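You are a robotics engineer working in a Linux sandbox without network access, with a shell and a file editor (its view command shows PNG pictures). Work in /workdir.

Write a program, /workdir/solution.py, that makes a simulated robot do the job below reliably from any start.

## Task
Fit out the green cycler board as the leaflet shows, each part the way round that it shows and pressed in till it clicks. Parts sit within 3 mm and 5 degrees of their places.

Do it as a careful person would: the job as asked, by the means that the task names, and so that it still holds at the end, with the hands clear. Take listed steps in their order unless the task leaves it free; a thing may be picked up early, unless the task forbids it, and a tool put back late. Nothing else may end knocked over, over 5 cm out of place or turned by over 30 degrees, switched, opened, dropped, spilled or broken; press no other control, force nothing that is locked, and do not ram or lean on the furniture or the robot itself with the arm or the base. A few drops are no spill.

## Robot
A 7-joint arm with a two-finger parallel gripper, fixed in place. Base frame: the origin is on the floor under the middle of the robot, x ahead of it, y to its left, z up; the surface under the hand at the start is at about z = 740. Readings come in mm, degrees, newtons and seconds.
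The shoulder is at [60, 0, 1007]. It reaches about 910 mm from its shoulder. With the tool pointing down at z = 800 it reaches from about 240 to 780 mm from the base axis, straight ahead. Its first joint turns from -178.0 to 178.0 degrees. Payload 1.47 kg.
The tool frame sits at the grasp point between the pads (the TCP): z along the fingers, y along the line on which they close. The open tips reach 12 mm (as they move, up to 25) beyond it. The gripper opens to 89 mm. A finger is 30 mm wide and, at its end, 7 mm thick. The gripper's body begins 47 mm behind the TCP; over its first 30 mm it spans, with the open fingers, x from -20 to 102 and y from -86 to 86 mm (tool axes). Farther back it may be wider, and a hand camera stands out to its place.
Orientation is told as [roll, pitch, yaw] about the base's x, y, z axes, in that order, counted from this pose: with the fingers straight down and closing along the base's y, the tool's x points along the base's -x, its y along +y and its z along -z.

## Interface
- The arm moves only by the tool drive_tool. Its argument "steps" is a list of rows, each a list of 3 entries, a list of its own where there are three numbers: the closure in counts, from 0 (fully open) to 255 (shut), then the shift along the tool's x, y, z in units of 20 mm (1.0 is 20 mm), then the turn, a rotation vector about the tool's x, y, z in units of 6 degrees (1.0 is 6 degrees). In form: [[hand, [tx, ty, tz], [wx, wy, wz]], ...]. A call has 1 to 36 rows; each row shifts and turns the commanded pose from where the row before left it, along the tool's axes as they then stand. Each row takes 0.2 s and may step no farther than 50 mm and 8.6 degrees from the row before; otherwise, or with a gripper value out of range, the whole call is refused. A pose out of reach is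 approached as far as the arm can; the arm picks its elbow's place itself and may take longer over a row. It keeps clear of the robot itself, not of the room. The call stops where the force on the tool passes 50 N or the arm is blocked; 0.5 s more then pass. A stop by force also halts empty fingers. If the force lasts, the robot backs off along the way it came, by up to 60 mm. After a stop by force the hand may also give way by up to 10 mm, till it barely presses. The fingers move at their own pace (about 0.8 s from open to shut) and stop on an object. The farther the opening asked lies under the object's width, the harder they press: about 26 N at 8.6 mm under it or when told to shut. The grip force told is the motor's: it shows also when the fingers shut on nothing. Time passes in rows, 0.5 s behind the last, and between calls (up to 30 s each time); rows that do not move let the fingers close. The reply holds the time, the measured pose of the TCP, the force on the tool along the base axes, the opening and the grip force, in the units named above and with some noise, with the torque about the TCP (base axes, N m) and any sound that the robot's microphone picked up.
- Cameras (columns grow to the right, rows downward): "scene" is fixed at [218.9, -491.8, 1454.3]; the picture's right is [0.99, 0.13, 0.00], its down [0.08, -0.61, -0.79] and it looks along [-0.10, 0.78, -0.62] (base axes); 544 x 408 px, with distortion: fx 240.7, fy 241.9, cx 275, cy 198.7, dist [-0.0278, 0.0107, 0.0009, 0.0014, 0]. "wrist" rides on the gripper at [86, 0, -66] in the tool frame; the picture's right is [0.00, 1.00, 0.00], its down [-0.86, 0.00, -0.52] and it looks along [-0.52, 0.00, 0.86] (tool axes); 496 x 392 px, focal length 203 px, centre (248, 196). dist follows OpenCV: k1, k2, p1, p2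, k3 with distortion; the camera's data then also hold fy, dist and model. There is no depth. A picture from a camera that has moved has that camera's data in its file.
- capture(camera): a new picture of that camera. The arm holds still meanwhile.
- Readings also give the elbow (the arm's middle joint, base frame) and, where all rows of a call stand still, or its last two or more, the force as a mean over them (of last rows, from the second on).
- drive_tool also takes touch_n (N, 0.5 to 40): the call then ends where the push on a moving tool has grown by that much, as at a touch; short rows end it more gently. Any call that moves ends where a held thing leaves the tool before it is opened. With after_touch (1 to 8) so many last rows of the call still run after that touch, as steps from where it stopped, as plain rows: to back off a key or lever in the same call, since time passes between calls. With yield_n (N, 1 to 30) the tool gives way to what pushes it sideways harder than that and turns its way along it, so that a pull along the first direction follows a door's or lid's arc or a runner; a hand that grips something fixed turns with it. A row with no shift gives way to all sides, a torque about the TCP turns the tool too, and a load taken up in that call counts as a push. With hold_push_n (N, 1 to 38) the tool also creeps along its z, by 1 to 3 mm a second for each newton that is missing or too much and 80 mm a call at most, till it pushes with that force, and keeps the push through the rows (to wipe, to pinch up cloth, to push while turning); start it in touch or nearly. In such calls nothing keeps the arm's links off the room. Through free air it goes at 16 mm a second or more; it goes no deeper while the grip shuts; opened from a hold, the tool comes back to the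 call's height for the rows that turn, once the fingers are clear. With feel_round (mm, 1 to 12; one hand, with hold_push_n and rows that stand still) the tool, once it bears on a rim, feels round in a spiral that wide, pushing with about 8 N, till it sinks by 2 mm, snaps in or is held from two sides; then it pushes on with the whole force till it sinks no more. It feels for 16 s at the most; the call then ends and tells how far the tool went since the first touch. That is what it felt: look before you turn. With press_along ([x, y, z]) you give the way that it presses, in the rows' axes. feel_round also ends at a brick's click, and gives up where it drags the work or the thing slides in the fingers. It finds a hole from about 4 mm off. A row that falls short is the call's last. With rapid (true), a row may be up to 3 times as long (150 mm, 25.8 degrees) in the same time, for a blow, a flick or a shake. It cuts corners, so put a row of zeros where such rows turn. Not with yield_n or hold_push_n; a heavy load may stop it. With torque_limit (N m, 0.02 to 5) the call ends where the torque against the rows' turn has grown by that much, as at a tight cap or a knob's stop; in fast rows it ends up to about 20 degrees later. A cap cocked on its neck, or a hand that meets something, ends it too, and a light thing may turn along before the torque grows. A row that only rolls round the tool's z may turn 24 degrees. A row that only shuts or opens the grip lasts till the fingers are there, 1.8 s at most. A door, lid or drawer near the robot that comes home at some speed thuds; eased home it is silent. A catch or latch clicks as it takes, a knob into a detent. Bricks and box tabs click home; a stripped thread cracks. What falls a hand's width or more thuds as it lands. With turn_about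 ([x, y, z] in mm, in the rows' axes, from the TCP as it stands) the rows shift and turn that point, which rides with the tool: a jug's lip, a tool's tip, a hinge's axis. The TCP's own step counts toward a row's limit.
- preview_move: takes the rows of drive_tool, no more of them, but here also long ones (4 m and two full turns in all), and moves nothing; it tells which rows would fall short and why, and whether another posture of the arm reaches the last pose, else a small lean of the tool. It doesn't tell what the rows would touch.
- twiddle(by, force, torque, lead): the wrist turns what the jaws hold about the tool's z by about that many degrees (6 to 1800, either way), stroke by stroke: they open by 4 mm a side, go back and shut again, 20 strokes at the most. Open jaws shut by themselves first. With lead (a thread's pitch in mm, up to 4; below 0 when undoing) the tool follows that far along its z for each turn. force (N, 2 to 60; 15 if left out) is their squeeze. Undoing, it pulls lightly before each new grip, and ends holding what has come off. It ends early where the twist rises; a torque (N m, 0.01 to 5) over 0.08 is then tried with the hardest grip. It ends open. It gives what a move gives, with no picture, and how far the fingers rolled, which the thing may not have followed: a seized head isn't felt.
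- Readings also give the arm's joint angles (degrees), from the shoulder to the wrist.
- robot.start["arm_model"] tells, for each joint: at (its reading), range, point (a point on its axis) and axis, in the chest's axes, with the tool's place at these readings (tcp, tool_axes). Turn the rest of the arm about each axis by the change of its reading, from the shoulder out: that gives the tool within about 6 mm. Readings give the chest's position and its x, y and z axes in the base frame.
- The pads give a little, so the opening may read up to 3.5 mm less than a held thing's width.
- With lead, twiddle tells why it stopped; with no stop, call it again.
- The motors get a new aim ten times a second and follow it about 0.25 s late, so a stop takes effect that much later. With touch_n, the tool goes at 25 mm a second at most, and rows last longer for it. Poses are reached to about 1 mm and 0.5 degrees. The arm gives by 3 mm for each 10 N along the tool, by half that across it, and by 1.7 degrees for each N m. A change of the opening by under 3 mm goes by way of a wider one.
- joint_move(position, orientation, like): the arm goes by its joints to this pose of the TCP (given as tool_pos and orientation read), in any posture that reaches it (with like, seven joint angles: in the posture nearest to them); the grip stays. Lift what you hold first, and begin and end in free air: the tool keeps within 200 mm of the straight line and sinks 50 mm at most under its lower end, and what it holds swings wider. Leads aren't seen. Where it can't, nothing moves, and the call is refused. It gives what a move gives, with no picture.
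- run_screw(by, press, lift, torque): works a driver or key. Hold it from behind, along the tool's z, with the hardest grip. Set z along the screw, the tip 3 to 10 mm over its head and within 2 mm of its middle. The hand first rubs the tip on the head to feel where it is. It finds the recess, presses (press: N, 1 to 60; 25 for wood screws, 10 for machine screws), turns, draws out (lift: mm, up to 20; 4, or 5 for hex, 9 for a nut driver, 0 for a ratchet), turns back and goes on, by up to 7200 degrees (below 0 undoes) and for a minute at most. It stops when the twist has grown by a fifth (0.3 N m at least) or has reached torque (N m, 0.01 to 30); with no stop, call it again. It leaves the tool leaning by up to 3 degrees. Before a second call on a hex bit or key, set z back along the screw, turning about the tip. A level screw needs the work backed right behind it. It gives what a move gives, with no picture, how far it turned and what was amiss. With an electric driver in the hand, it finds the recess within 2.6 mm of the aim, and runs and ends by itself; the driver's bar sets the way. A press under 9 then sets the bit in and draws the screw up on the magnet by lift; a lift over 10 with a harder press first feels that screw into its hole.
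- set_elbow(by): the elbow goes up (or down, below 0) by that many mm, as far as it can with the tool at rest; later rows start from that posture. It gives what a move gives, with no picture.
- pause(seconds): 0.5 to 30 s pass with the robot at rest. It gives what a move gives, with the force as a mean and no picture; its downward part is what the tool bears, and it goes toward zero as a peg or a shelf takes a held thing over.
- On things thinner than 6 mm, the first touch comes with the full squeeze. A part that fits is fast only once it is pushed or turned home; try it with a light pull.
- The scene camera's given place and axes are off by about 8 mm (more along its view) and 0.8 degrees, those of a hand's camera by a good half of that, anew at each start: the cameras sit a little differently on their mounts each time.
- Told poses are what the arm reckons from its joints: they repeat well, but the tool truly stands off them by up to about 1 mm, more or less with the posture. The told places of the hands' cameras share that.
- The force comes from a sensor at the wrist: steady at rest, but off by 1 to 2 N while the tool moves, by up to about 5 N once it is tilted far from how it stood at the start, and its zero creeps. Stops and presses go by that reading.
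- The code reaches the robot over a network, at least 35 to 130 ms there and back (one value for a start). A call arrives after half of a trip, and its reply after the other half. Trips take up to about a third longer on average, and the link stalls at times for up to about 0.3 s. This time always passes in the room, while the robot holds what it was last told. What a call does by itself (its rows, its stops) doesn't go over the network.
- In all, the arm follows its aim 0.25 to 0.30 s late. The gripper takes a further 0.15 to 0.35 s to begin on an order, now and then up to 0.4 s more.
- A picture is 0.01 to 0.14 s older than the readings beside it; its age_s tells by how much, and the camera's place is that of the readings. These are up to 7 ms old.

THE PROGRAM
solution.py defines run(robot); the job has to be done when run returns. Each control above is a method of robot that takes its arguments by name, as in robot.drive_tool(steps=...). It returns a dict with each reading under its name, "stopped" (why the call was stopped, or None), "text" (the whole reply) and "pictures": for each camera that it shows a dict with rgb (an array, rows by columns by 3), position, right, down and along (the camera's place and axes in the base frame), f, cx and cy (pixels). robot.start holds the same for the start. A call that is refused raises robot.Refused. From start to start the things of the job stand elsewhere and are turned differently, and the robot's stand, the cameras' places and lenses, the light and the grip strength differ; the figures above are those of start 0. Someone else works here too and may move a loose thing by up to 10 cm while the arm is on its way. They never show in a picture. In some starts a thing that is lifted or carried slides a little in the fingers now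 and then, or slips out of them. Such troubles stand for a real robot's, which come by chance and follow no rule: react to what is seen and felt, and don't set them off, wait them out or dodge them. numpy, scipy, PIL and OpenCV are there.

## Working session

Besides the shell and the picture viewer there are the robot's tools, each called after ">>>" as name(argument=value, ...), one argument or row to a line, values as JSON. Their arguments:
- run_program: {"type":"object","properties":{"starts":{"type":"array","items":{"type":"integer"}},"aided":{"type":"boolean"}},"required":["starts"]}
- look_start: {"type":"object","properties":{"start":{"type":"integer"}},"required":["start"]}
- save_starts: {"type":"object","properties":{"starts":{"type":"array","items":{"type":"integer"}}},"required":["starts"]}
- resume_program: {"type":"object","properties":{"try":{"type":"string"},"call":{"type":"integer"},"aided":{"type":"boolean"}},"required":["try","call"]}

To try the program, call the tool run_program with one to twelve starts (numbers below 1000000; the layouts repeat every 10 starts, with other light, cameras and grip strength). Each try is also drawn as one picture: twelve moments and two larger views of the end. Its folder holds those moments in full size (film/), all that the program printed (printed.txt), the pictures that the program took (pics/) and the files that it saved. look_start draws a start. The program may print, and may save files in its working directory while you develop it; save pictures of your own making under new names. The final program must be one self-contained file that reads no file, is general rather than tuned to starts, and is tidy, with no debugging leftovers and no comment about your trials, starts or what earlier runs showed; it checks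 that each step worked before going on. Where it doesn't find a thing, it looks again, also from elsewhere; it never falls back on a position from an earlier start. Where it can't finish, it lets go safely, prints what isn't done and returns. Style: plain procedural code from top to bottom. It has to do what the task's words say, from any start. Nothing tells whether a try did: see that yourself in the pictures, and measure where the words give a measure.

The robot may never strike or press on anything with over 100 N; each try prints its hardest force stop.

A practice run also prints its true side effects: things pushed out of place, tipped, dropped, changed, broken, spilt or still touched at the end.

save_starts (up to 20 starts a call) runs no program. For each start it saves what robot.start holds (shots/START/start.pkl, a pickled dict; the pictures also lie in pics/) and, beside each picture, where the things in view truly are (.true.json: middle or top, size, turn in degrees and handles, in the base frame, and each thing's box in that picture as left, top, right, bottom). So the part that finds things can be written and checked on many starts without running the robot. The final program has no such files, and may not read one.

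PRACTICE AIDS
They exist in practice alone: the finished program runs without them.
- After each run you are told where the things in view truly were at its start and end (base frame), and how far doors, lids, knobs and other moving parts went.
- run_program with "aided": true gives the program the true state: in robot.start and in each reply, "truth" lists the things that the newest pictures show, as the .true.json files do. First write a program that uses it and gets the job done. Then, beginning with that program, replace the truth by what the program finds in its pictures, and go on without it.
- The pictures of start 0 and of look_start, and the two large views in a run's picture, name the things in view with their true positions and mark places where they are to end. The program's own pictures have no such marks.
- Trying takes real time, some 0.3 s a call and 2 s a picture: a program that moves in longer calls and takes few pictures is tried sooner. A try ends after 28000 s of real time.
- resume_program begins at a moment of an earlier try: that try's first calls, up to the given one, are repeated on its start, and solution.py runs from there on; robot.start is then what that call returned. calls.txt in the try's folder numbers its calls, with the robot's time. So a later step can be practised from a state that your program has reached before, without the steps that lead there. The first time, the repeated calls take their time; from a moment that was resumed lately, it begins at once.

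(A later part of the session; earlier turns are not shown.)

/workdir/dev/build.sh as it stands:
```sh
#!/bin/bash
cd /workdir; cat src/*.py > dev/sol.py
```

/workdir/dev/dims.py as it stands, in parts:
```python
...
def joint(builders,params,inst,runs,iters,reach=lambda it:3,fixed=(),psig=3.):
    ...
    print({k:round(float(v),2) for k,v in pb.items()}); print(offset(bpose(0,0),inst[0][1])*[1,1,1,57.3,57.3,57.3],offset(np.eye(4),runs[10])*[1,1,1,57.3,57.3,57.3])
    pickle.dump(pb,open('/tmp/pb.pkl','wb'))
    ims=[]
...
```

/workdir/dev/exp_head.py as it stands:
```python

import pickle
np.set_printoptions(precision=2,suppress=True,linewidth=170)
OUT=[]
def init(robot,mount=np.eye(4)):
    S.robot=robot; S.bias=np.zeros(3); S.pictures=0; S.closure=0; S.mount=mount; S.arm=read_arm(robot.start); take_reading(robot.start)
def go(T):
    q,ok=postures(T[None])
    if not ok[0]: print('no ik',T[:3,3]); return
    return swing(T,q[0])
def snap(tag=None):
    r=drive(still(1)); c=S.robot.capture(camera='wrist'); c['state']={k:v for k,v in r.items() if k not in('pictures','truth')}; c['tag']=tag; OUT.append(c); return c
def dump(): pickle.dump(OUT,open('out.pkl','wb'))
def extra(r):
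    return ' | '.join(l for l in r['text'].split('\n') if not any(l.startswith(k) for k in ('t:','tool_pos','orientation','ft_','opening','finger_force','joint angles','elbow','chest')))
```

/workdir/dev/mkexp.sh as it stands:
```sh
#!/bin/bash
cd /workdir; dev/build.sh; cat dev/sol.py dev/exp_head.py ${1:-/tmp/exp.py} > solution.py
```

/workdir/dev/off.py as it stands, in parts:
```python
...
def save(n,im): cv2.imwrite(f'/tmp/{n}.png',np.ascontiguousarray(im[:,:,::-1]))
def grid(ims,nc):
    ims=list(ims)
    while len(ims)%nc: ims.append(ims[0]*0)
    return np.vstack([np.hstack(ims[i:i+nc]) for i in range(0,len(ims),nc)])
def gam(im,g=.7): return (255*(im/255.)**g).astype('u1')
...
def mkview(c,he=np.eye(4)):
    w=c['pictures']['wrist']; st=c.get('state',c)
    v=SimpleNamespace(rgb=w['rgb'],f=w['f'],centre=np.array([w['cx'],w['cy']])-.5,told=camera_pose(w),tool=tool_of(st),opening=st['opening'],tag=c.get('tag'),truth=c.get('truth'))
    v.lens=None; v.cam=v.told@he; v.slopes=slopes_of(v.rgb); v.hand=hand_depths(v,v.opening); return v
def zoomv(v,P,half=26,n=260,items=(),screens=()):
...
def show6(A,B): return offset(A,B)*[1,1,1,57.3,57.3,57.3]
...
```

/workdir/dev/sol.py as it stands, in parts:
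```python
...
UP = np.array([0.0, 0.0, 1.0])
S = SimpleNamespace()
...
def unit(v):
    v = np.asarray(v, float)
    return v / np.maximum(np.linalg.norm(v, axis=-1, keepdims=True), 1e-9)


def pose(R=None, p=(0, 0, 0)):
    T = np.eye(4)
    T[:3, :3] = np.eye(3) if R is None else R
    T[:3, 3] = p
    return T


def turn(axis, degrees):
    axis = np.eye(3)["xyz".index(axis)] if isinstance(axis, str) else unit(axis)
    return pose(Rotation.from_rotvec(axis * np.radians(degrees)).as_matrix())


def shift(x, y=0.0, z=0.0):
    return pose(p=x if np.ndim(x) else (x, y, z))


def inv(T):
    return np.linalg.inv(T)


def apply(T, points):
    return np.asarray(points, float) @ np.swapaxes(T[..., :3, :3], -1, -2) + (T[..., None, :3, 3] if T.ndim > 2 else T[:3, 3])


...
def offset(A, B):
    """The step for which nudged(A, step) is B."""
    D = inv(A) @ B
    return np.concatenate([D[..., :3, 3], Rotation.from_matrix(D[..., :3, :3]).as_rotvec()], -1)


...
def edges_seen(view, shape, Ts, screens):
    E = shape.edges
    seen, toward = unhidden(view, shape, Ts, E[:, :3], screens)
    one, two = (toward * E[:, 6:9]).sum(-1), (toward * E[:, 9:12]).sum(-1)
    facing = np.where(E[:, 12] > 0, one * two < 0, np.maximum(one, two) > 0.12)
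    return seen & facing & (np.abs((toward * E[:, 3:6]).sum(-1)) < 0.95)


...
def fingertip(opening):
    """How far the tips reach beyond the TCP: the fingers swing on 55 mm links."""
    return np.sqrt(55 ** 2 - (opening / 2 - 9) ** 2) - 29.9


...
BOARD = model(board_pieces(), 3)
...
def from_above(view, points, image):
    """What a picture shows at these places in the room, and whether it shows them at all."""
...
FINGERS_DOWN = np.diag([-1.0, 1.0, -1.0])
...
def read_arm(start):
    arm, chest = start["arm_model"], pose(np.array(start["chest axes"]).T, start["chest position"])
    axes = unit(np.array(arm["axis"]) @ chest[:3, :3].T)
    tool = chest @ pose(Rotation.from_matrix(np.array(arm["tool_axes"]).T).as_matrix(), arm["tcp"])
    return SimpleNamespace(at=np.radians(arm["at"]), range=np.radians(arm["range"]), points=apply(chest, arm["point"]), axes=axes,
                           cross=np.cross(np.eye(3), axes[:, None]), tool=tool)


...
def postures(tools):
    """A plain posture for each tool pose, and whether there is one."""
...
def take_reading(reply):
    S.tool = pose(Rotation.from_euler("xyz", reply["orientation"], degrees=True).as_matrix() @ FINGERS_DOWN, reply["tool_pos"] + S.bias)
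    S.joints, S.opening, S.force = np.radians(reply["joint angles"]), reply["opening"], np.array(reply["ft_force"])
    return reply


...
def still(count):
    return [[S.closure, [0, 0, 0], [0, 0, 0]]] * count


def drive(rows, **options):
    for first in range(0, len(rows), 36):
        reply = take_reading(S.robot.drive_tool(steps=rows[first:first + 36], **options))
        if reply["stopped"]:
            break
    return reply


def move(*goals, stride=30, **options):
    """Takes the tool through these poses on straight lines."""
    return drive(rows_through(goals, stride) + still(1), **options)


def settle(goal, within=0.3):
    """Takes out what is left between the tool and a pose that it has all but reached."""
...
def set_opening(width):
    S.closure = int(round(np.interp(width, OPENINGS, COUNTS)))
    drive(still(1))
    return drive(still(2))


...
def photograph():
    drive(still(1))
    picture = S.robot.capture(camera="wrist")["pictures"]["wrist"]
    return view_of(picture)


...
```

View /tmp/a.png

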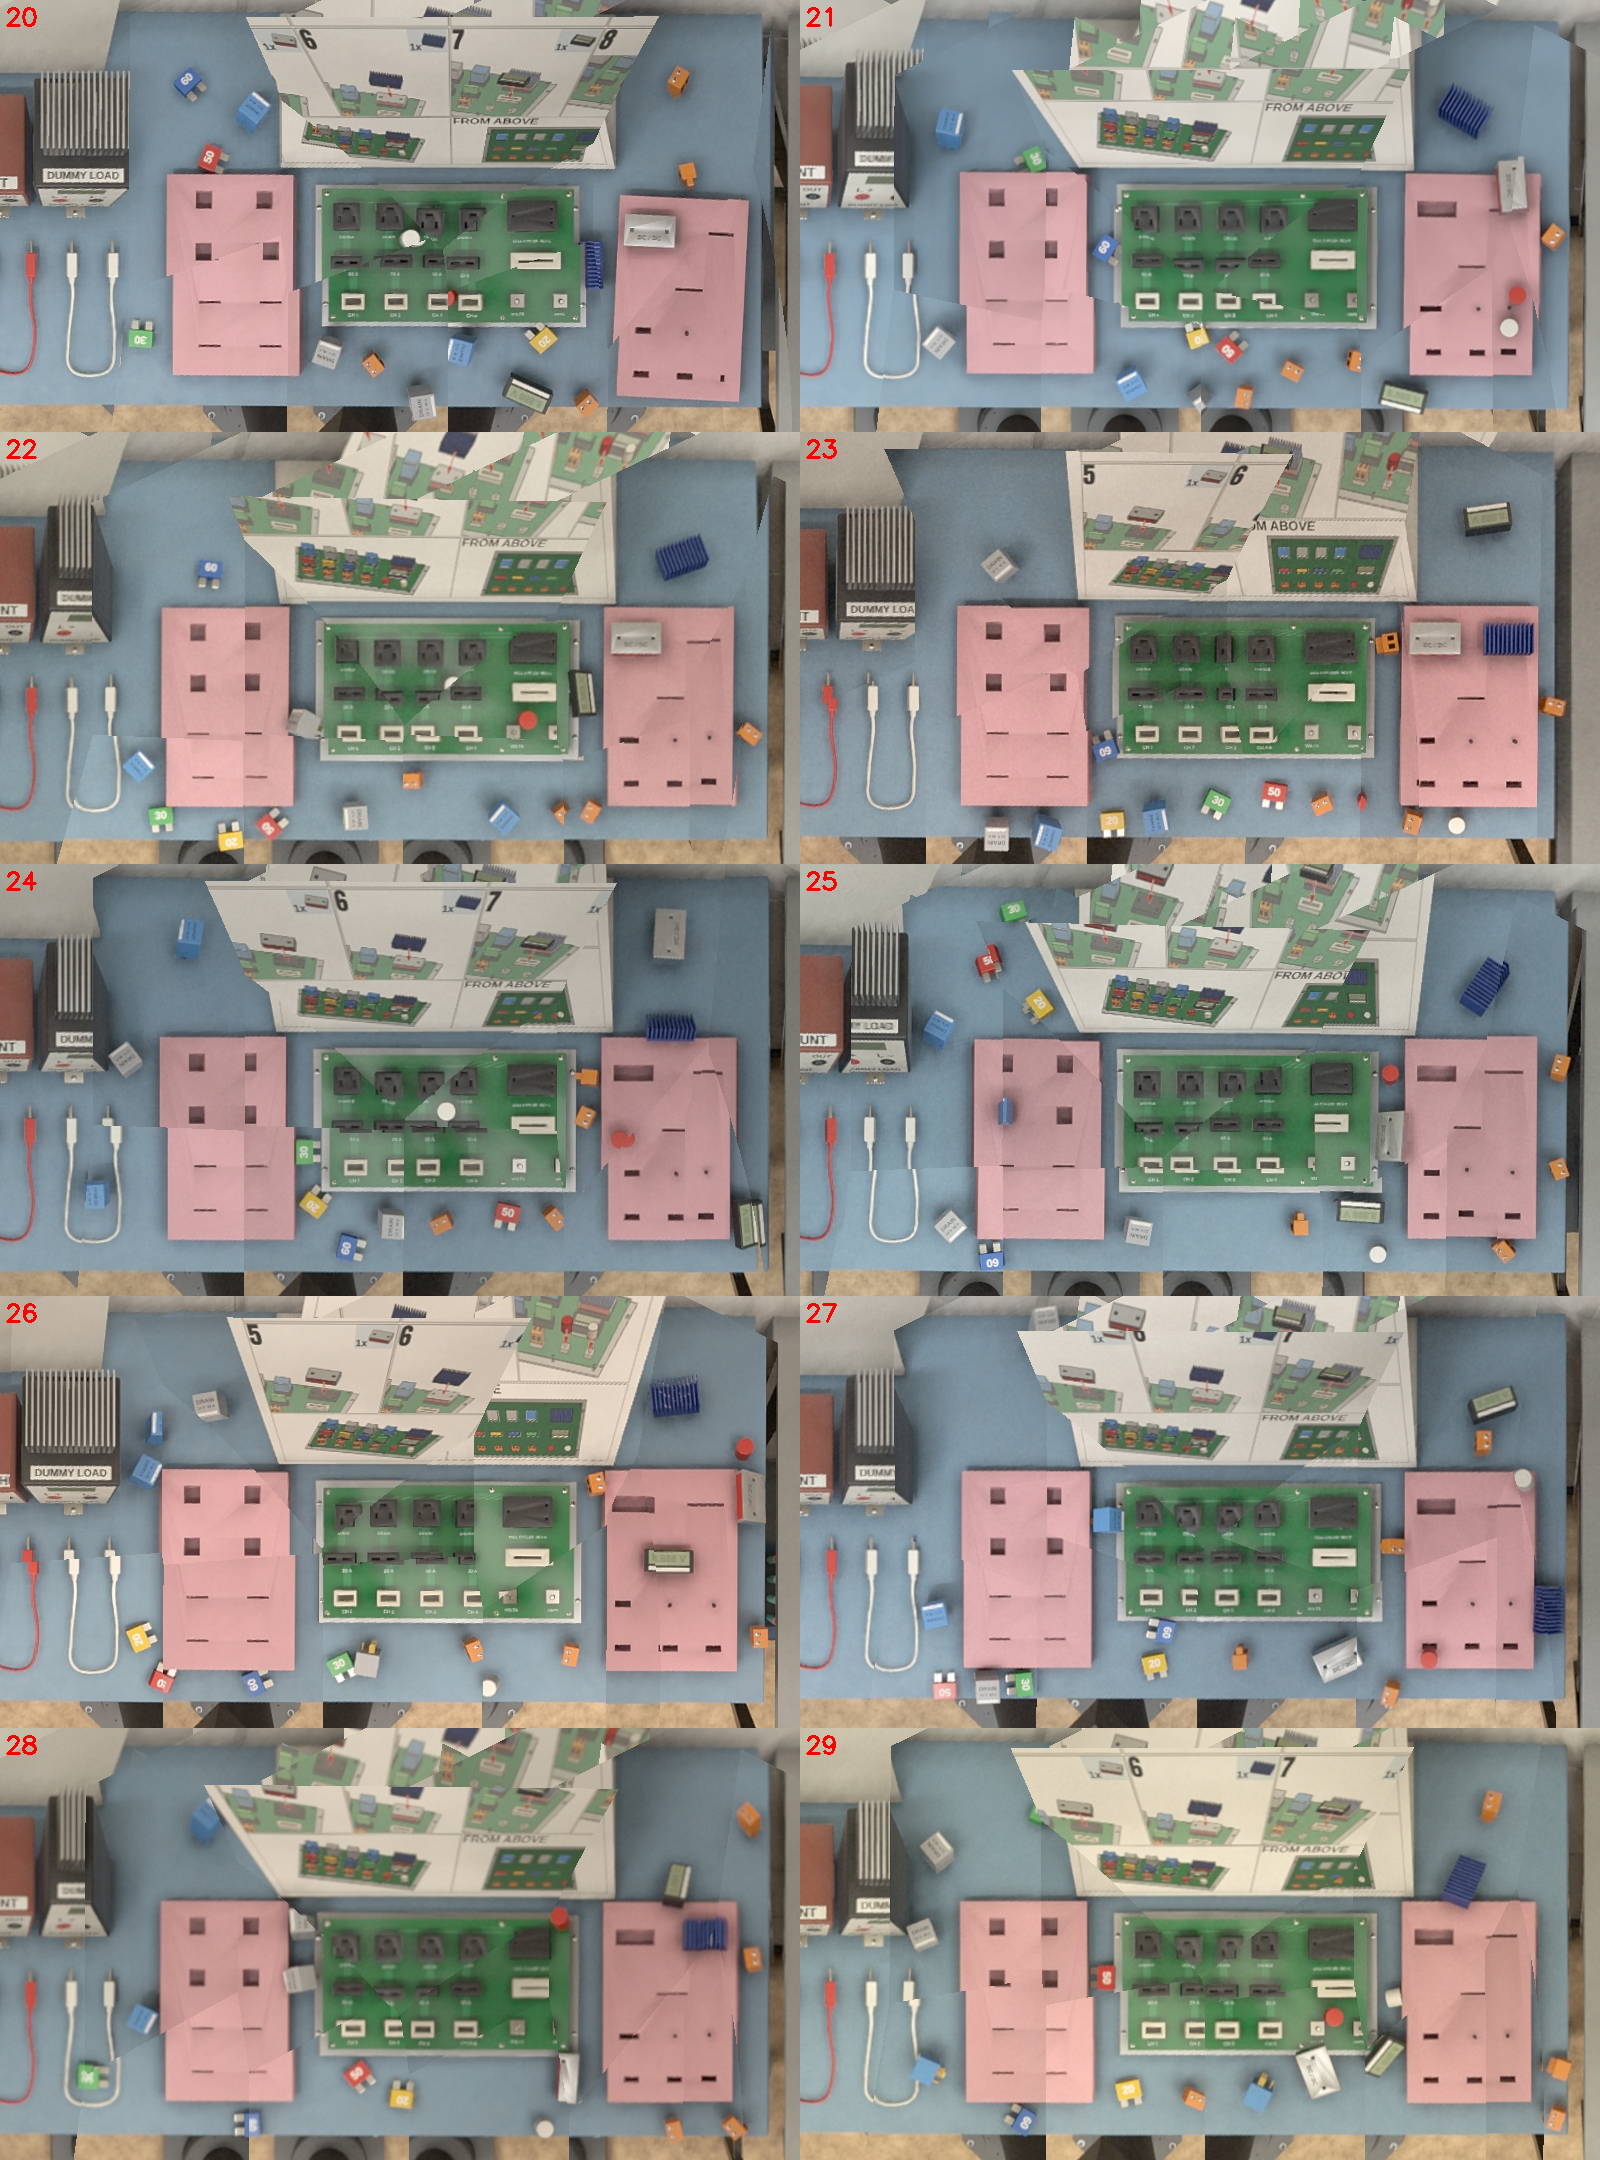

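```bash
cd /workdir; cat >> dev/exp_head.py <<'EOF'
def grip(z,x,corner_at,cx,w):
    z,x=unit(z),unit(x); R=np.stack([x,np.cross(z,x),z],1)
    return pose(R,np.array(corner_at)-R@[cx,0,fingertip(w)])
def show(T):
    B=turn('z',-45)
    return np.r_[B[:3,:3].T@(S.tool-T)[:3,3],np.degrees(offset(T,S.tool)[3:])]
def lift(h,T): return shift(0,0,h)@T
def resume(robot,s,closure,mount):
    S.robot=robot; S.bias=np.zeros(3); S.pictures=0; S.closure=closure; S.mount=mount; S.arm=read_arm(pickle.load(open(f'/workdir/shots/{s}/start.pkl','rb'))); drive(still(1)); photograph()
def preview(T):
    o=offset(S.tool,T); return S.robot.preview_move(steps=[[S.closure,(o[:3]/20).tolist(),(np.degrees(o[3:])/6).tolist()]])['text']
EOF
cat > /tmp/exp.py <<'EOF'
def run(robot):
    cal=pickle.load(open('/workdir/dev/cal.pkl','rb'))[9]; B=cal[0]; resume(robot,9,255,cal[1])
    print(np.degrees(S.arm.range).T)
    T0=S.tool
    for X in (-75,):
      for a,side in ((40,180),(50,180),(60,180),(40,0),(50,0)):
        t=np.radians(a); G=grip([0,-np.cos(t),-np.sin(t)],[0,-np.sin(t),np.cos(t)],[0,-4.2,14.5],15,29)
        seat=B@shift(X,-8,28)@turn('z',side)
        for h in (20,80):
            T=lift(h,seat@G); q,ok=postures(T[None]); print(X,90-a,side,h,np.degrees(q[0]).round(),ok,preview(T)[:170])
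            try:
                angles = Rotation.from_matrix(T[:3, :3] @ FINGERS_DOWN).as_euler("xyz", degrees=True)
                r=take_reading(robot.joint_move(position=T[:3,3].tolist(),orientation=angles.tolist())); print('    ok',r['joint angles'],r['stopped'])
                move(lift(100-h,S.tool))
            except robot.Refused as e: print('    ',e)
EOF
dev/mkexp.sh
```

```text
(no output)
```

>>> resume_program(
  try="011_start9",
  call=39,
  aided=true,
)

```text
start 9: the program ran to its end; ended at 63 s after 26 calls; force stops 0; side effects: cycler fuse is still touched; picture: runs/012_start9/film.png
truly, at the start (base frame, mm): blue relay middle [375.0, 136.0, 753.0], turned 117.0 degrees; red fuse middle [336.0, 367.0, 745.0], turned 44.0 degrees; terminal block middle [616.0, -147.0, 753.0], turned 27.0 degrees; grey relay middle [294.0, 614.0, 758.0], turned 84.0 degrees; yellow fuse middle [254.0, 248.0, 744.0], turned 147.0 degrees; terminal block middle [307.0, 194.0, 753.0], turned -69.0 degrees; grey relay middle [214.0, 558.0, 758.0], turned -24.0 degrees; blue fuse middle [134.0, 323.0, 744.0], turned 15.0 degrees; terminal block middle [658.0, -108.0, 748.0], turned 27.0 degrees; blue relay middle [100.0, 446.0, 755.0], turned 132.0 degrees; green fuse middle [429.0, 563.0, 744.0], turned -156.0 degrees; terminal block middle [821.0, 171.0, 753.0], turned 32.0 degrees; converter module middle [442.0, 105.0, 754.0], turned -115.0 degrees; display module middle [517.0, 59.0, 754.0], turned -175.0 degrees; red knob middle [499.0, 138.0, 764.0], turned 42.0 degrees; white knob middle [577.0, 91.0, 750.0], turned 56.0 degrees
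truly, at the end (base frame, mm): blue relay middle [375.0, 136.0, 753.0], turned 117.0 degrees; red fuse middle [336.0, 367.0, 745.0], turned 44.0 degrees; terminal block middle [616.0, -147.0, 753.0], turned 27.0 degrees; grey relay middle [294.0, 614.0, 758.0], turned 84.0 degrees; yellow fuse middle [397.0, 279.0, 874.0], turned 135.0 degrees; terminal block middle [307.0, 194.0, 753.0], turned -69.0 degrees; grey relay middle [214.0, 558.0, 758.0], turned -24.0 degrees; blue fuse middle [134.0, 323.0, 744.0], turned 15.0 degrees; terminal block middle [658.0, -108.0, 748.0], turned 27.0 degrees; blue relay middle [100.0, 446.0, 755.0], turned 132.0 degrees; green fuse middle [429.0, 563.0, 744.0], turned -156.0 degrees; converter module middle [442.0, 105.0, 754.0], turned -115.0 degrees; display module middle [517.0, 59.0, 754.0], turned -175.0 degrees; red knob middle [499.0, 138.0, 764.0], turned 42.0 degrees; white knob middle [577.0, 91.0, 750.0], turned 56.0 degrees; heat sink middle [734.0, 129.0, 756.0], turned -159.0 degrees
[[-175. -116. -175.   -3. -175.  -95. -175.]
 [ 175.  118.  175.  181.  175.  178.  175.]]
-75 50 180 20 [ 36.  22.  -3. 167. -11. -59.  -1.] [ True] every row is in reach
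     it found no way there; nothing moved
-75 50 180 80 [ 35.   2.  -4. 171. -15. -43.   3.] [ True] every row is in reach
     it found no way there; nothing moved
-75 40 180 20 [ 37.   9.  -4. 166. -14. -36.   3.] [ True] every row is in reach
     it found no way there; nothing moved
-75 40 180 80 [ 36.  -8.  -8. 166. -29. -20.  15.] [ True] every row is in reach
    ok [79.3, -11.8, -39.7, 167.8, 8.7, -18.8, -16.7] None
-75 30 180 20 [ 34.   2.  -5. 160. -36. -14.  21.] [ True] every row is in reach
    ok [21.7, 2.3, 8.0, 160.5, -31.2, -14.1, 17.1] None
-75 30 180 80 [ 45. -13.  -2. 161.  20.   2. -22.] [ True] every row is in reach
    ok [117.7, 21.7, -99.2, 141.7, -105.8, -33.4, 96.3] None
-75 50 0 20 [  26.   58.   26.   65.  -18.  112. -168.] [False] would fall short: row 1 (row 1: joint 5, 6 at its end (1 is at the shoulder); short by 39.0 mm and 69.0 degrees; another posture of the arm reaches the last pose)
     it found no way there; nothing moved
-75 50 0 80 [  26.   54.   27.   62.  -17.  118. -168.] [False] would fall short: row 1 (row 1: joint 5, 6 at its end (1 is at the shoulder); short by 22.0 mm and 72.0 degrees; another posture of the arm reaches the last pose)
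     it found no way there; nothing moved
-75 40 0 20 [  23.   46.   25.   81.  -16.   97. -168.] [False] would fall short: row 1 (row 1: joint 5, 6 at its end (1 is at the shoulder); short by 30.0 mm and 55.0 degrees; another posture of the arm reaches the last pose)
     it found no way there; nothing moved
-75 40 0 80 [  23.   42.   26.   79.  -14.  104. -168.] [False] would fall short: row 1 (row 1: joint 5, 6 at its end (1 is at the shoulder); short by 18.0 mm and 60.0 degrees; another posture of the arm reaches the last pose)
     it found no way there; nothing moved
```

```bash
cd /workdir; d=$(ls -d runs/* | tail -1); head -c 2500 $d/printed.txt
```

```text
[[-175. -116. -175.   -3. -175.  -95. -175.]
 [ 175.  118.  175.  181.  175.  178.  175.]]
-75 50 180 20 [ 36.  22.  -3. 167. -11. -59.  -1.] [ True] every row is in reach
     it found no way there; nothing moved
-75 50 180 80 [ 35.   2.  -4. 171. -15. -43.   3.] [ True] every row is in reach
     it found no way there; nothing moved
-75 40 180 20 [ 37.   9.  -4. 166. -14. -36.   3.] [ True] every row is in reach
     it found no way there; nothing moved
-75 40 180 80 [ 36.  -8.  -8. 166. -29. -20.  15.] [ True] every row is in reach
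    ok [79.3, -11.8, -39.7, 167.8, 8.7, -18.8, -16.7] None
-75 30 180 20 [ 34.   2.  -5. 160. -36. -14.  21.] [ True] every row is in reach
    ok [21.7, 2.3, 8.0, 160.5, -31.2, -14.1, 17.1] None
-75 30 180 80 [ 45. -13.  -2. 161.  20.   2. -22.] [ True] every row is in reach
    ok [117.7, 21.7, -99.2, 141.7, -105.8, -33.4, 96.3] None
-75 50 0 20 [  26.   58.   26.   65.  -18.  112. -168.] [False] would fall short: row 1 (row 1: joint 5, 6 at its end (1 is at the shoulder); short by 39.0 mm and 69.0 degrees; another posture of the arm reaches the last pose)
     it found no way there; nothing moved
-75 50 0 80 [  26.   54.   27.   62.  -17.  118. -168.] [False] would fall short: row 1 (row 1: joint 5, 6 at its end (1 is at the shoulder); short by 22.0 mm and 72.0 degrees; another posture of the arm reaches the last pose)
     it found no way there; nothing moved
-75 40 0 20 [  23.   46.   25.   81.  -16.   97. -168.] [False] would fall short: row 1 (row 1: joint 5, 6 at its end (1 is at the shoulder); short by 30.0 mm and 55.0 degrees; another posture of the arm reaches the last pose)
     it found no way there; nothing moved
-75 40 0 80 [  23.   42.   26.   79.  -14.  104. -168.] [False] would fall short: row 1 (row 1: joint 5, 6 at its end (1 is at the shoulder); short by 18.0 mm and 60.0 degrees; another posture of the arm reaches the last pose)
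     it found no way there; nothing moved
```

```bash
cd /workdir
cat > /tmp/exp.py <<'EOF'
def run(robot):
    cal=pickle.load(open('/workdir/dev/cal.pkl','rb'))[9]; B=cal[0]; resume(robot,9,255,cal[1]); snap()
    def rep(n,r,T): print(n,round(r['t'],1),show(T),B[:3,:3].T@S.force,r['opening'],r.get('heard'),(r['stopped'] or '')[:70],np.degrees(S.joints).round())
    t=np.radians(40); G=grip([0,-np.cos(t),-np.sin(t)],[0,-np.sin(t),np.cos(t)],[0,-4.2,14.5],15,29)
    seat=B@shift(-75,-8,28)@turn('z',180)
    go(lift(90,seat@turn('x',30)@G)); rep('hover',move(lift(50,seat@G)),seat@G)
    move(lift(16,seat@G)); settle(lift(16,seat@G)); snap()
    rep('touch',move(lift(3,seat@G),stride=1.5,touch_n=4),seat@G); snap()
    r=drive(still(10),hold_push_n=20,feel_round=4,press_along=(S.tool[:3,:3].T@-UP).tolist()); rep('feel',r,seat@G); print(extra(r)); snap()
    cv2.imwrite('scene.png',robot.capture(camera='scene')['pictures']['scene']['rgb'][:,:,::-1])
    set_opening(40); move(lift(60,seat@G)); snap(); dump()
    set_opening(0)
    T=B@shift(-60,-100,0)@pose(np.array([[1,0,0],[0,-1,0],[0,0,-1.]]),(0,0,24.3))
    go(lift(100,T)); move(lift(20,T))
    for d in (2,6,10,13):
        move(lift(16-d,T)); r=move(lift(16-d,B@shift(0,14,0)@inv(B)@T),stride=1,touch_n=3); print(d,apply(inv(B),S.tool[:3,3]),r['stopped'] is not None); move(lift(16-d,B@shift(0,-3,0)@inv(B)@T))
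    move(lift(60,T))
EOF
dev/mkexp.sh
```

```text
(no output)
```

>>> resume_program(
  try="011_start9",
  call=39,
  aided=true,
)

```text
start 9: the program ran to its end; ended at 100 s after 43 calls; force stops 0; side effects: none; picture: runs/013_start9/film.png
truly, at the start (base frame, mm): blue relay middle [375.0, 136.0, 753.0], turned 117.0 degrees; red fuse middle [336.0, 367.0, 745.0], turned 44.0 degrees; terminal block middle [616.0, -147.0, 753.0], turned 27.0 degrees; grey relay middle [294.0, 614.0, 758.0], turned 84.0 degrees; yellow fuse middle [254.0, 248.0, 744.0], turned 147.0 degrees; terminal block middle [307.0, 194.0, 753.0], turned -69.0 degrees; grey relay middle [214.0, 558.0, 758.0], turned -24.0 degrees; blue fuse middle [134.0, 323.0, 744.0], turned 15.0 degrees; terminal block middle [658.0, -108.0, 748.0], turned 27.0 degrees; blue relay middle [100.0, 446.0, 755.0], turned 132.0 degrees; green fuse middle [429.0, 563.0, 744.0], turned -156.0 degrees; terminal block middle [821.0, 171.0, 753.0], turned 32.0 degrees; converter module middle [442.0, 105.0, 754.0], turned -115.0 degrees; display module middle [517.0, 59.0, 754.0], turned -175.0 degrees; red knob middle [499.0, 138.0, 764.0], turned 42.0 degrees; white knob middle [577.0, 91.0, 750.0], turned 56.0 degrees
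truly, at the end (base frame, mm): blue relay middle [375.0, 136.0, 753.0], turned 117.0 degrees; red fuse middle [336.0, 367.0, 745.0], turned 44.0 degrees; grey relay middle [294.0, 614.0, 758.0], turned 84.0 degrees; yellow fuse middle [399.0, 283.0, 774.0], turned 135.0 degrees; terminal block middle [307.0, 194.0, 753.0], turned -69.0 degrees; grey relay middle [214.0, 558.0, 758.0], turned -24.0 degrees; blue fuse middle [134.0, 323.0, 744.0], turned 15.0 degrees; terminal block middle [658.0, -108.0, 748.0], turned 27.0 degrees; blue relay middle [100.0, 446.0, 755.0], turned 132.0 degrees; green fuse middle [429.0, 563.0, 744.0], turned -156.0 degrees; converter module middle [442.0, 105.0, 754.0], turned -115.0 degrees; display module middle [517.0, 59.0, 754.0], turned -175.0 degrees; red knob middle [499.0, 138.0, 764.0], turned 42.0 degrees; white knob middle [577.0, 91.0, 750.0], turned 56.0 degrees; heat sink middle [734.0, 129.0, 756.0], turned -159.0 degrees; relay holder middle [246.0, 416.0, 748.0], turned -45.0 degrees
hover 54.0 [-0.56 -0.35 50.09 -0.11  0.3   0.09] [-2.18 -2.62  2.5 ] 28.7 None  [ 159.  -23. -121.  170.    7.  -52.  -25.]
touch 62.3 [-0.06  0.15  6.99  0.02  0.   -0.1 ] [-2.4  -2.27  2.6 ] 28.7 None stopped in row 8: the force on the tool changed by as much as was aske [ 163.  -42. -126.  166.   11.  -62.  -41.]
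feel 66.5 [-0.42 -1.2  -0.01 -0.08  3.1  -0.09] [-2.54 -2.98  4.1 ] 28.7 snap stopped in row 10: it sank and bears again, or is held from two sides; [ 164.  -49. -130.  165.    6.  -70.  -43.]
mean force: [-4.79, -1.41, 11.66] | joints allow a turn about the tool's z of: [290.0, -140.0] | the tool went since the first touch: [-1.0, -0.6, -5.8] | heard: snap | stopped in row 10: it sank and bears again, or is held from two sides; the commanded pose is now the measured one
2 [-59.78 -86.29  38.45] False
6 [-60.56 -86.08  35.05] False
10 [-60.26 -92.87  29.55] True
13 [-59.48 -94.21  26.75] True
```

```bash
cd /workdir; d=runs/013_start9; python - <<'EOF'
import sys; sys.path.insert(0,'/workdir/dev')
from off import *
o=pickle.load(open('runs/013_start9/out.pkl','rb'))
save('a',grid([gam(c['pictures']['wrist']['rgb']) for c in o]+[cv2.imread('runs/013_start9/scene.png')[:392,20:516,::-1]],3))
EOF
```

```text
(no output)
```

View /tmp/a.png

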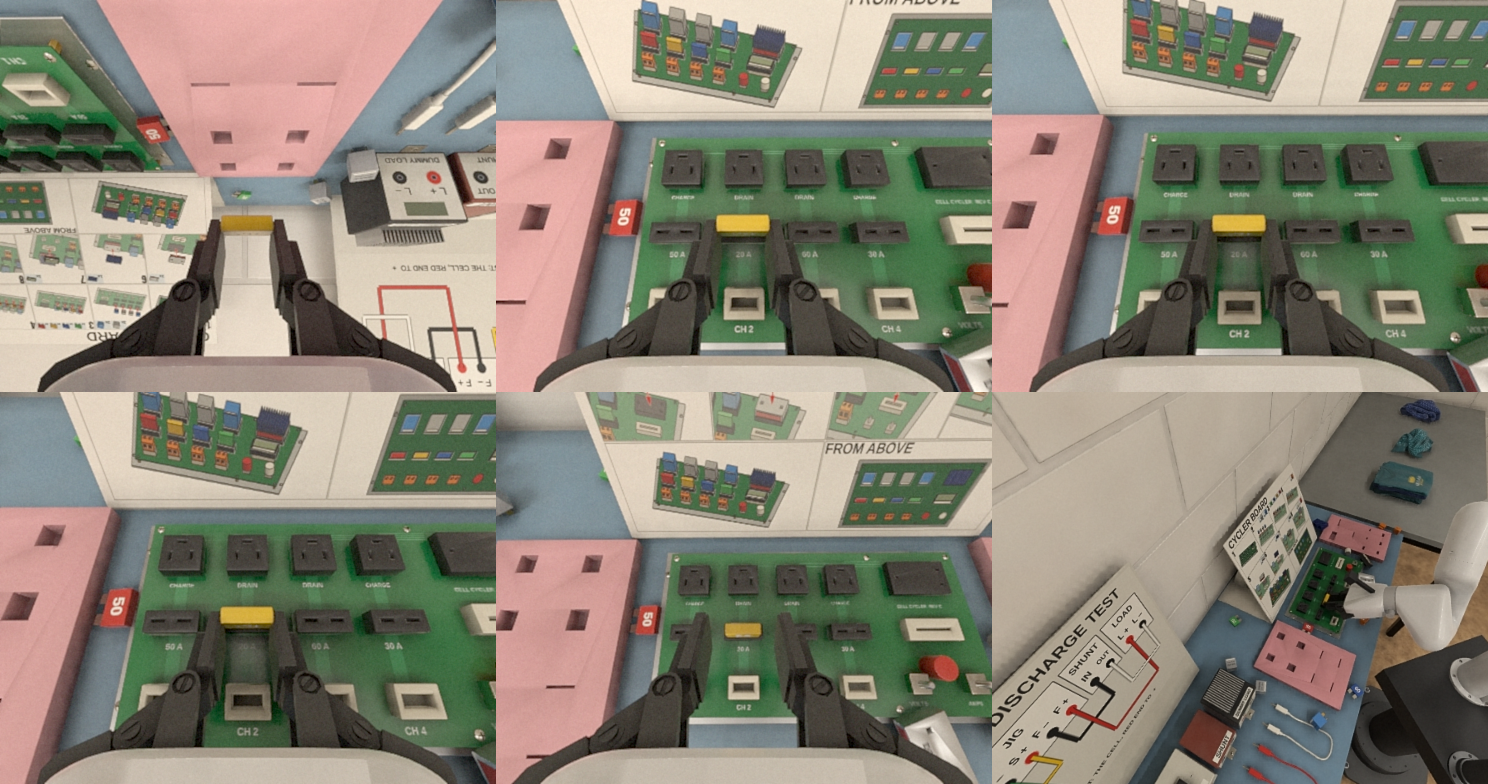

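```bash
cd /workdir
cat > /tmp/exp.py <<'EOF'
def run(robot):
    cal=pickle.load(open('/workdir/dev/cal.pkl','rb'))[9]; B=cal[0]; init(robot,cal[1]); photograph()
    set_opening(0)
    T=B@shift(-35,-100,0)@pose(np.array([[1,0,0],[0,-1,0],[0,0,-1.]]),(0,0,24.3))
    go(lift(100,T)); move(lift(20,T))
    for d in (2,4,6,8,10,12):
        move(lift(16-d,T)); settle(lift(16-d,T)); L=[]
        for k in range(18):
            drive([[255,[0,-.05,0],[0,0,0]]]+still(2)); p=apply(inv(B),S.tool[:3,3]); f=B[:3,:3].T@S.force
            if abs(f[1])>1: L.append((round(p[1],1),round(p[2]-24.3,1),round(f[1],1),round(f[2],1)))
            if abs(f[1])>9: break
        print(d,[tuple(map(float,x)) for x in L],p)
        if d in(4,10): snap()
        move(lift(16-d,B@shift(0,-3,0)@inv(B)@T))
    move(lift(60,T)); dump()
EOF
dev/mkexp.sh
```

```text
(no output)
```

>>> run_program(
  starts=[9],
  aided=true,
)

```text
start 9: the program ran to its end; ended at 161 s after 142 calls; force stops 0; side effects: none; picture: runs/014_start9/film.png
truly, at the start (base frame, mm): blue relay middle [375.0, 136.0, 753.0], turned 117.0 degrees; red fuse middle [336.0, 367.0, 745.0], turned 44.0 degrees; terminal block middle [616.0, -147.0, 753.0], turned 27.0 degrees; grey relay middle [294.0, 614.0, 758.0], turned 84.0 degrees; yellow fuse middle [254.0, 248.0, 744.0], turned 147.0 degrees; terminal block middle [307.0, 194.0, 753.0], turned -69.0 degrees; grey relay middle [214.0, 558.0, 758.0], turned -24.0 degrees; blue fuse middle [134.0, 323.0, 744.0], turned 15.0 degrees; terminal block middle [658.0, -108.0, 748.0], turned 27.0 degrees; blue relay middle [100.0, 446.0, 755.0], turned 132.0 degrees; green fuse middle [429.0, 563.0, 744.0], turned -156.0 degrees; terminal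 block middle [821.0, 171.0, 753.0], turned 32.0 degrees; converter module middle [442.0, 105.0, 754.0], turned -115.0 degrees; display module middle [517.0, 59.0, 754.0], turned -175.0 degrees; red knob middle [499.0, 138.0, 764.0], turned 42.0 degrees; white knob middle [577.0, 91.0, 750.0], turned 56.0 degrees
truly, at the end (base frame, mm): blue relay middle [375.0, 136.0, 753.0], turned 117.0 degrees; red fuse middle [336.0, 367.0, 745.0], turned 44.0 degrees; grey relay middle [294.0, 614.0, 758.0], turned 84.0 degrees; yellow fuse middle [254.0, 248.0, 744.0], turned 147.0 degrees; terminal block middle [307.0, 194.0, 753.0], turned -69.0 degrees; grey relay middle [214.0, 558.0, 758.0], turned -24.0 degrees; blue fuse middle [134.0, 323.0, 744.0], turned 15.0 degrees; terminal block middle [658.0, -108.0, 748.0], turned 27.0 degrees; blue relay middle [100.0, 446.0, 755.0], turned 132.0 degrees; green fuse middle [429.0, 563.0, 744.0], turned -156.0 degrees; converter module middle [442.0, 105.0, 754.0], turned -115.0 degrees; display module middle [517.0, 59.0, 754.0], turned -175.0 degrees; red knob middle [499.0, 138.0, 764.0], turned 42.0 degrees; white knob middle [577.0, 91.0, 750.0], turned 56.0 degrees; heat sink middle [734.0, 129.0, 756.0], turned -159.0 degrees; relay holder middle [246.0, 416.0, 748.0], turned -45.0 degrees
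2 [(-85.9, 14.6, -2.7, 1.4), (-85.9, 14.6, -4.9, 2.8), (-85.9, 14.5, -7.1, 4.1), (-85.9, 14.5, -7.4, 4.0)] [-35.04 -85.86  38.83]
4 [(-86.1, 11.5, -3.1, 0.8), (-86.1, 11.5, -5.2, 2.6), (-86.1, 11.4, -7.1, 3.6), (-86.1, 11.4, -7.6, 3.8)] [-35.11 -86.07  35.73]
6 [(-85.7, 10.2, -1.7, 0.2), (-85.7, 10.2, -2.8, 0.8), (-85.6, 10.2, -5.0, 2.3), (-85.6, 10.2, -7.1, 3.5), (-85.4, 10.1, -8.3, 2.8)] [-34.9  -85.43  34.43]
8 [(-86.6, 8.7, -1.1, 1.4), (-86.6, 8.7, -4.1, 4.6), (-86.6, 8.7, -5.9, 5.4), (-86.5, 8.7, -7.8, 6.4), (-86.5, 8.7, -8.8, 7.3), (-86.4, 8.7, -10.3, 7.8)] [-34.62 -86.42  33.03]
10 [(-93.1, 5.6, -2.5, 0.3), (-93.0, 5.7, -4.4, 0.0), (-93.0, 5.7, -4.3, 0.1), (-92.9, 5.7, -6.9, 1.5), (-92.9, 5.7, -8.2, 2.4), (-92.9, 5.7, -9.9, 3.0)] [-34.18 -92.93  30.03]
12 [(-93.0, 4.5, -2.5, 0.7), (-92.9, 4.5, -5.0, 2.6), (-92.9, 4.5, -4.9, 2.7), (-92.9, 4.5, -7.4, 4.1), (-92.9, 4.5, -9.1, 5.1)] [-34.67 -92.86  28.83]
```

```bash
cd /workdir; python - <<'EOF'
import sys; sys.path.insert(0,'/workdir/dev')
from off import *
cal=pickle.load(open('dev/cal.pkl','rb'))[9]; B=cal[0]
V=[mkview(c,cal[1]) for c in pickle.load(open('runs/014_start9/out.pkl','rb'))]
ims=[zoomv(v,apply(B,[-25,-88,12]),half=28,n=500,items=[(BOARD,B)]) for v in V]
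V=[mkview(c,cal[1]) for c in pickle.load(open('runs/005_start9/out.pkl','rb'))]
v=[v for v in V if v.tag==4]; v=min(v,key=lambda v:apply(inv(B),v.cam[:3,3])[1])
ims.append(zoomv(v,apply(B,[-85,-85,8]),half=28,n=500,items=[(BOARD,B)]))
save('a',grid(ims,3))
EOF
```

```text
(no output)
```

View /tmp/a.png

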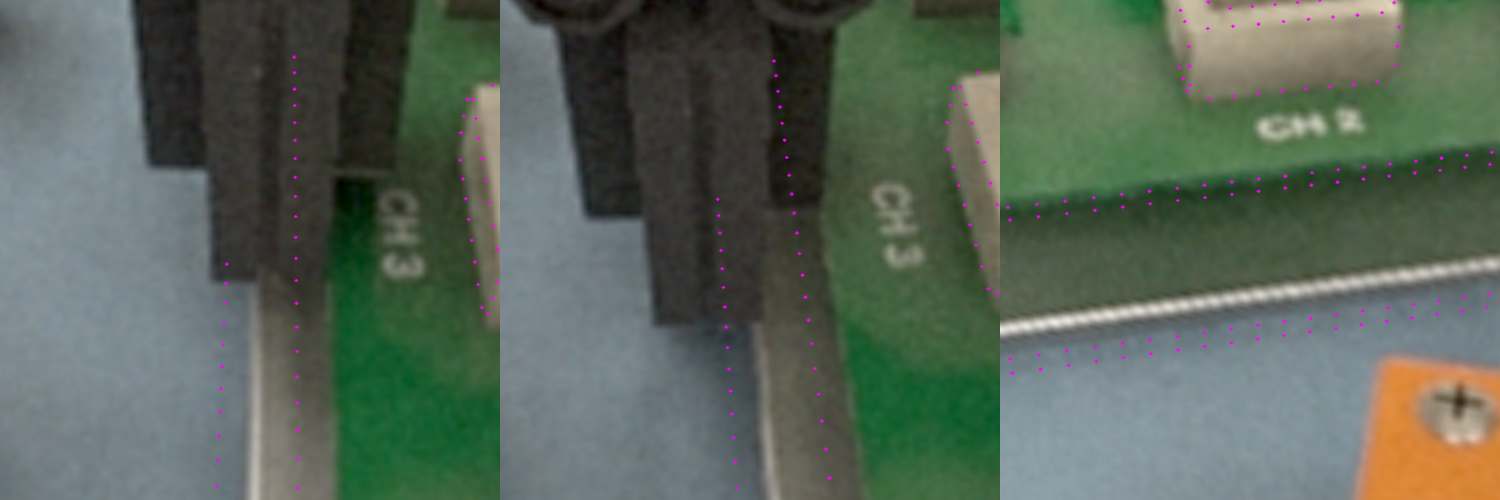

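```bash
cd /workdir; sed -n 1,60p dev/dims.py | cut -c1-260
```

```text
from off import *
import json,os
def board(p):
    P=[box(p['pcx'],p['pcy'],p['pw'],p['pd'],14.4,16,'pcb'),box(p['plx'],p['ply'],p['plw'],p['pld'],0,p['plh'],'steel')]
    for i in range(4):
        x=-125+p['pitch']*i
        P+=[box(x,p['ry'],p['rw'],p['rw'],16,p['rh'],'black'),box(x,p['fy'],p['fw'],p['fd'],16,p['fh'],'black'),box(x,-55,p['tw'],p['td'],16,p['th'],'white')]
        P+=[box(x+s*p['rsx'],p['ry']+p['rsy'],2,7.5,p['rh'],p['rh'],'hole') for s in(1,-1)]+[box(x,p['ry']+p['rsy2'],7.5,2,p['rh'],p['rh'],'hole')]
        P+=[box(x+s*p['fsx'],p['fy'],p['fsw'],p['fsd'],p['fh'],p['fh'],'hole') for s in(1,-1)]
        P+=[box(x,-55+p['thy'],p['thw'],p['thd'],p['th'],p['th'],'hole')]
    P+=[box(p['cx'],p['cy'],p['cw'],p['cd'],16,p['ch'],'black'),box(p['dx'],p['dy'],p['dw'],p['dd'],16,p['dh'],'white'),box(p['dx'],p['dy']+p['dsy'],p['dsw'],p['dsd'],p['dh'],p['dh'],'hole')]
    P+=[box(p['cx']+a*p['chx'],p['cy']+b*p['chy'],p['chw'],p['chw'],p['ch'],p['ch'],'hole') for a,b in((-1,0),(1,1),(1,-1))]
    for x in (p['k1'],p['k2']): P+=[box(x,p['ky'],p['kw'],p['kw'],16,p['kh'],'steel'),disc(x,p['ky'],p['sd'],p['kh'],p['sh'],'steel')]
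    return P
pb=dict(pcx=0,pcy=0,pw=320,pd=165,plx=0,ply=0,plw=338,pld=184,plh=4,pitch=50,ry=45,rw=31,rh=24.5,fy=-8,fw=36,fd=16,fh=24.5,tw=26,td=18.5,th=24.5,rsx=8,rsy=-3,rsy2=9.3,fsx=8.5,fsw=10,fsd=2.5,thy=0,thw=18.5,thd=7.5,cx=105,cy=47,cw=58,cd=36,ch=24.5,dx=105,dy=-6,d
def joint(builders,params,inst,runs,iters,reach=lambda it:3,fixed=(),psig=3.):
    # inst: [name,T,run,[views]]
    names=[(b,k) for b in params for k in params[b] if (b,k) not in fixed]; views=[]
    for i in inst:
        for v in i[3]:
            if not any(v is w for w in views): views.append(v); v.run=i[2]; v.idx=len(views)-1; v.err=getattr(v,'err',np.zeros(6))
    p0={n:params[n[0]][n[1]] for n in names}
    oi=len(names); oh=oi+6*len(inst); rl=list(runs); ov=oh+6*len(rl); N=ov+6*len(views)
    for it in range(iters):
        H=np.zeros((N,N)); g=np.zeros(N); M={};D={}; res=[]
        for b in builders:
            M[b]=model(builders[b](params[b]),step=2.); D[b]=[]
            for n,(bb,k) in enumerate(names):
                if bb!=b: continue
                for h in (1e-3,-1e-3):
                    e=edge_samples(builders[b]({**params[b],k:params[b][k]+h}),2.)
                    if e.shape==M[b].edges.shape: D[b].append((n,(e[:,:3]-M[b].edges[:,:3])/h)); break
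        for v in views: v.cam=nudged(v.told@runs[v.run],v.err)
        for j,(b,T,run,vs) in enumerate(inst):
            for v in vs:
                seen=edges_seen(v,M[b],T[None],[])
                if not seen.any(): continue
                t=edge_terms(v,M[b],T[None],seen,reach(it)); w=t.weight**2/(1+(t.distance/(.2*reach(it)))**2)**2
                J=np.hstack([np.stack([(t.slope[:,:3]*d[t.sample]).sum(1) for n,d in D[b]],1) if D[b] else np.zeros((len(w),0)),t.slope,t.camera_slope,t.camera_slope])
                idx=np.r_[[n for n,d in D[b]],oi+6*j+np.arange(6),oh+6*rl.index(run)+np.arange(6),ov+6*v.idx+np.arange(6)].astype(int)
                H[np.ix_(idx,idx)]+=J.T@(J*w[:,None]); g[idx]+=J.T@(w*t.distance); res.append(t.distance[t.weight>.5])
        for n,k in enumerate(names): H[n,n]+=1/psig**2; g[n]+=(p0[k]-params[k[0]][k[1]])/psig**2
        sv=np.array([.4,.4,.4,.0015,.0015,.0015])
        for v in views:
            i=ov+6*v.idx+np.arange(6); H[i,i]+=1/sv**2; g[i]-=v.err/sv**2
        for r in rl:
            i=oh+6*rl.index(r)+np.arange(6); s=np.array([5,5,5,.02,.02,.02]); H[i,i]+=1/s**2; g[i]-=offset(np.eye(4),runs[r])/s**2
        for j,ii in enumerate(inst):
            if ii[0]=='board':
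                i=oi+6*j+2; H[i,i]+=ZW; g[i]+=(740-ii[1][2,3])*ZW
        x=np.linalg.solve(H+1e-6*np.eye(N),g)
        for n,k in enumerate(names): params[k[0]][k[1]]+=x[n]
        for j,i in enumerate(inst): i[1]=nudged(i[1],x[oi+6*j:oi+6*j+6])
        for j,r in enumerate(rl): runs[r]=nudged(runs[r],x[oh+6*j:oh+6*j+6])
        for v in views: v.err=v.err+x[ov+6*v.idx:ov+6*v.idx+6]
    for v in views: v.cam=nudged(v.told@runs[v.run],v.err)
    print('median',np.median(np.abs(np.concatenate(res))),'view err rms',np.sqrt(np.mean([v.err**2 for v in views],0))*[1,1,1,57,57,57])
    return M
ZW=100
def bpose(u,v,yaw=0): return turn('z',-45)@shift(u,v,740)@turn('z',yaw)
```

```bash
cd /workdir; cat > /tmp/t.py <<'EOF'
import sys; sys.path.insert(0,'/workdir/dev')
src=open('/workdir/dev/dims.py').read().split("def bpose")[0]; exec(src)
pb=pickle.load(open('/tmp/pb.pkl','rb')); pb.update(pcx=0,pcy=0,pw=320,pd=160,plx=0,ply=0,plw=332,pld=172,plh=6)
cal=pickle.load(open('dev/cal.pkl','rb')); runs={}; inst=[]
for s,f in ((9,'005_start9'),(7,'005_start7'),(23,'004_start23'),(26,'004_start26')):
    B,m=cal[s]; runs[s]=m; V=[mkview(c,m) for c in pickle.load(open(f'runs/{f}/out.pkl','rb'))[1:]]
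    if s==9: V+=[mkview(c,m) for c in pickle.load(open(f'runs/013_start9/out.pkl','rb'))[4:]]
    V=[v for v in V if edges_seen(v,BOARD,B[None],[]).mean()>.2]; print(len(V)); inst.append(['board',B,s,V])
M=joint({'board':board},{'board':pb},inst,runs,8,reach=lambda it:4 if it<3 else 2,fixed=[('board','pitch')])
print({a:round(float(b),1) for a,b in pb.items()})
for i in inst: print(show6(cal[i[2]][0],i[1]),show6(cal[i[2]][1],runs[i[2]]))
pickle.dump(pb,open('/tmp/pb2.pkl','wb'))
B=inst[0][1]; V=inst[0][3]; ims=[]
for p in ([-160,-80,10],[160,-80,10],[160,80,10],[-160,80,10]):
    P=apply(B,p); vs=[v for v in V if from_above(v,apply(B,np.array([p]))+[[0,0,0]],v.rgb)[1][0]]; vs.sort(key=lambda v:np.linalg.norm(v.cam[:3,3]-P))
    ims+=[zoomv(v,P,half=30,n=330,items=[(M['board'],B)]) for v in vs[:2]]
save('a',grid(ims,4))
EOF
time python /tmp/t.py
```

```text
21
12
8
8
median 0.3421066748557828 view err rms [0.11 0.17 0.2  0.04 0.02 0.02]
{'pcx': 1.2, 'pcy': 0.1, 'pw': 317.0, 'pd': 159.8, 'plx': -0.1, 'ply': -1.2, 'plw': 330.1, 'pld': 170.0, 'plh': 4.3, 'pitch': 50.0, 'ry': 45.1, 'rw': 30.6, 'rh': 27.3, 'fy': -7.9, 'fw': 35.7, 'fd': 14.8, 'fh': 28.5, 'tw': 26.3, 'td': 18.5, 'th': 25.3, 'rsx': 7.9, 'rsy': -3.0, 'rsy2': 9.1, 'fsx': 8.5, 'fsw': 8.9, 'fsd': 3.0, 'thy': -0.2, 'thw': 18.5, 'thd': 7.7, 'cx': 105.3, 'cy': 47.2, 'cw': 57.8, 'cd': 35.9, 'ch': 24.2, 'dx': 105.3, 'dy': -6.0, 'dw': 50.5, 'dd': 20.6, 'dh': 24.5, 'dsy': -0.1, 'dsw': 33.1, 'dsd': 3.6, 'chx': 22.2, 'chy': 8.0, 'chw': 2.9, 'k1': 80.3, 'k2': 130.3, 'ky': -53.1, 'kw': 16.3, 'kh': 23.2, 'sd': 5.3, 'sh': 34.3}
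[-0.05  0.11  0.2  -0.17 -0.02  0.03] [ 0.22  0.2  -0.31 -0.02 -0.05 -0.02]
[-0.04  0.03 -0.19  0.02  0.    0.11] [-0.08 -0.07  0.08  0.03  0.07 -0.08]
[-1.42  0.41  0.   -0.01 -0.25 -0.11] [-3.02 -2.47  4.91 -0.32  0.51  0.15]
[-0.41  0.18  0.   -0.17 -0.15 -0.16] [-4.21 -4.63  5.93 -0.63  0.69  0.35]
real	0m19.320s
user	0m22.242s
sys	0m0.318s
```

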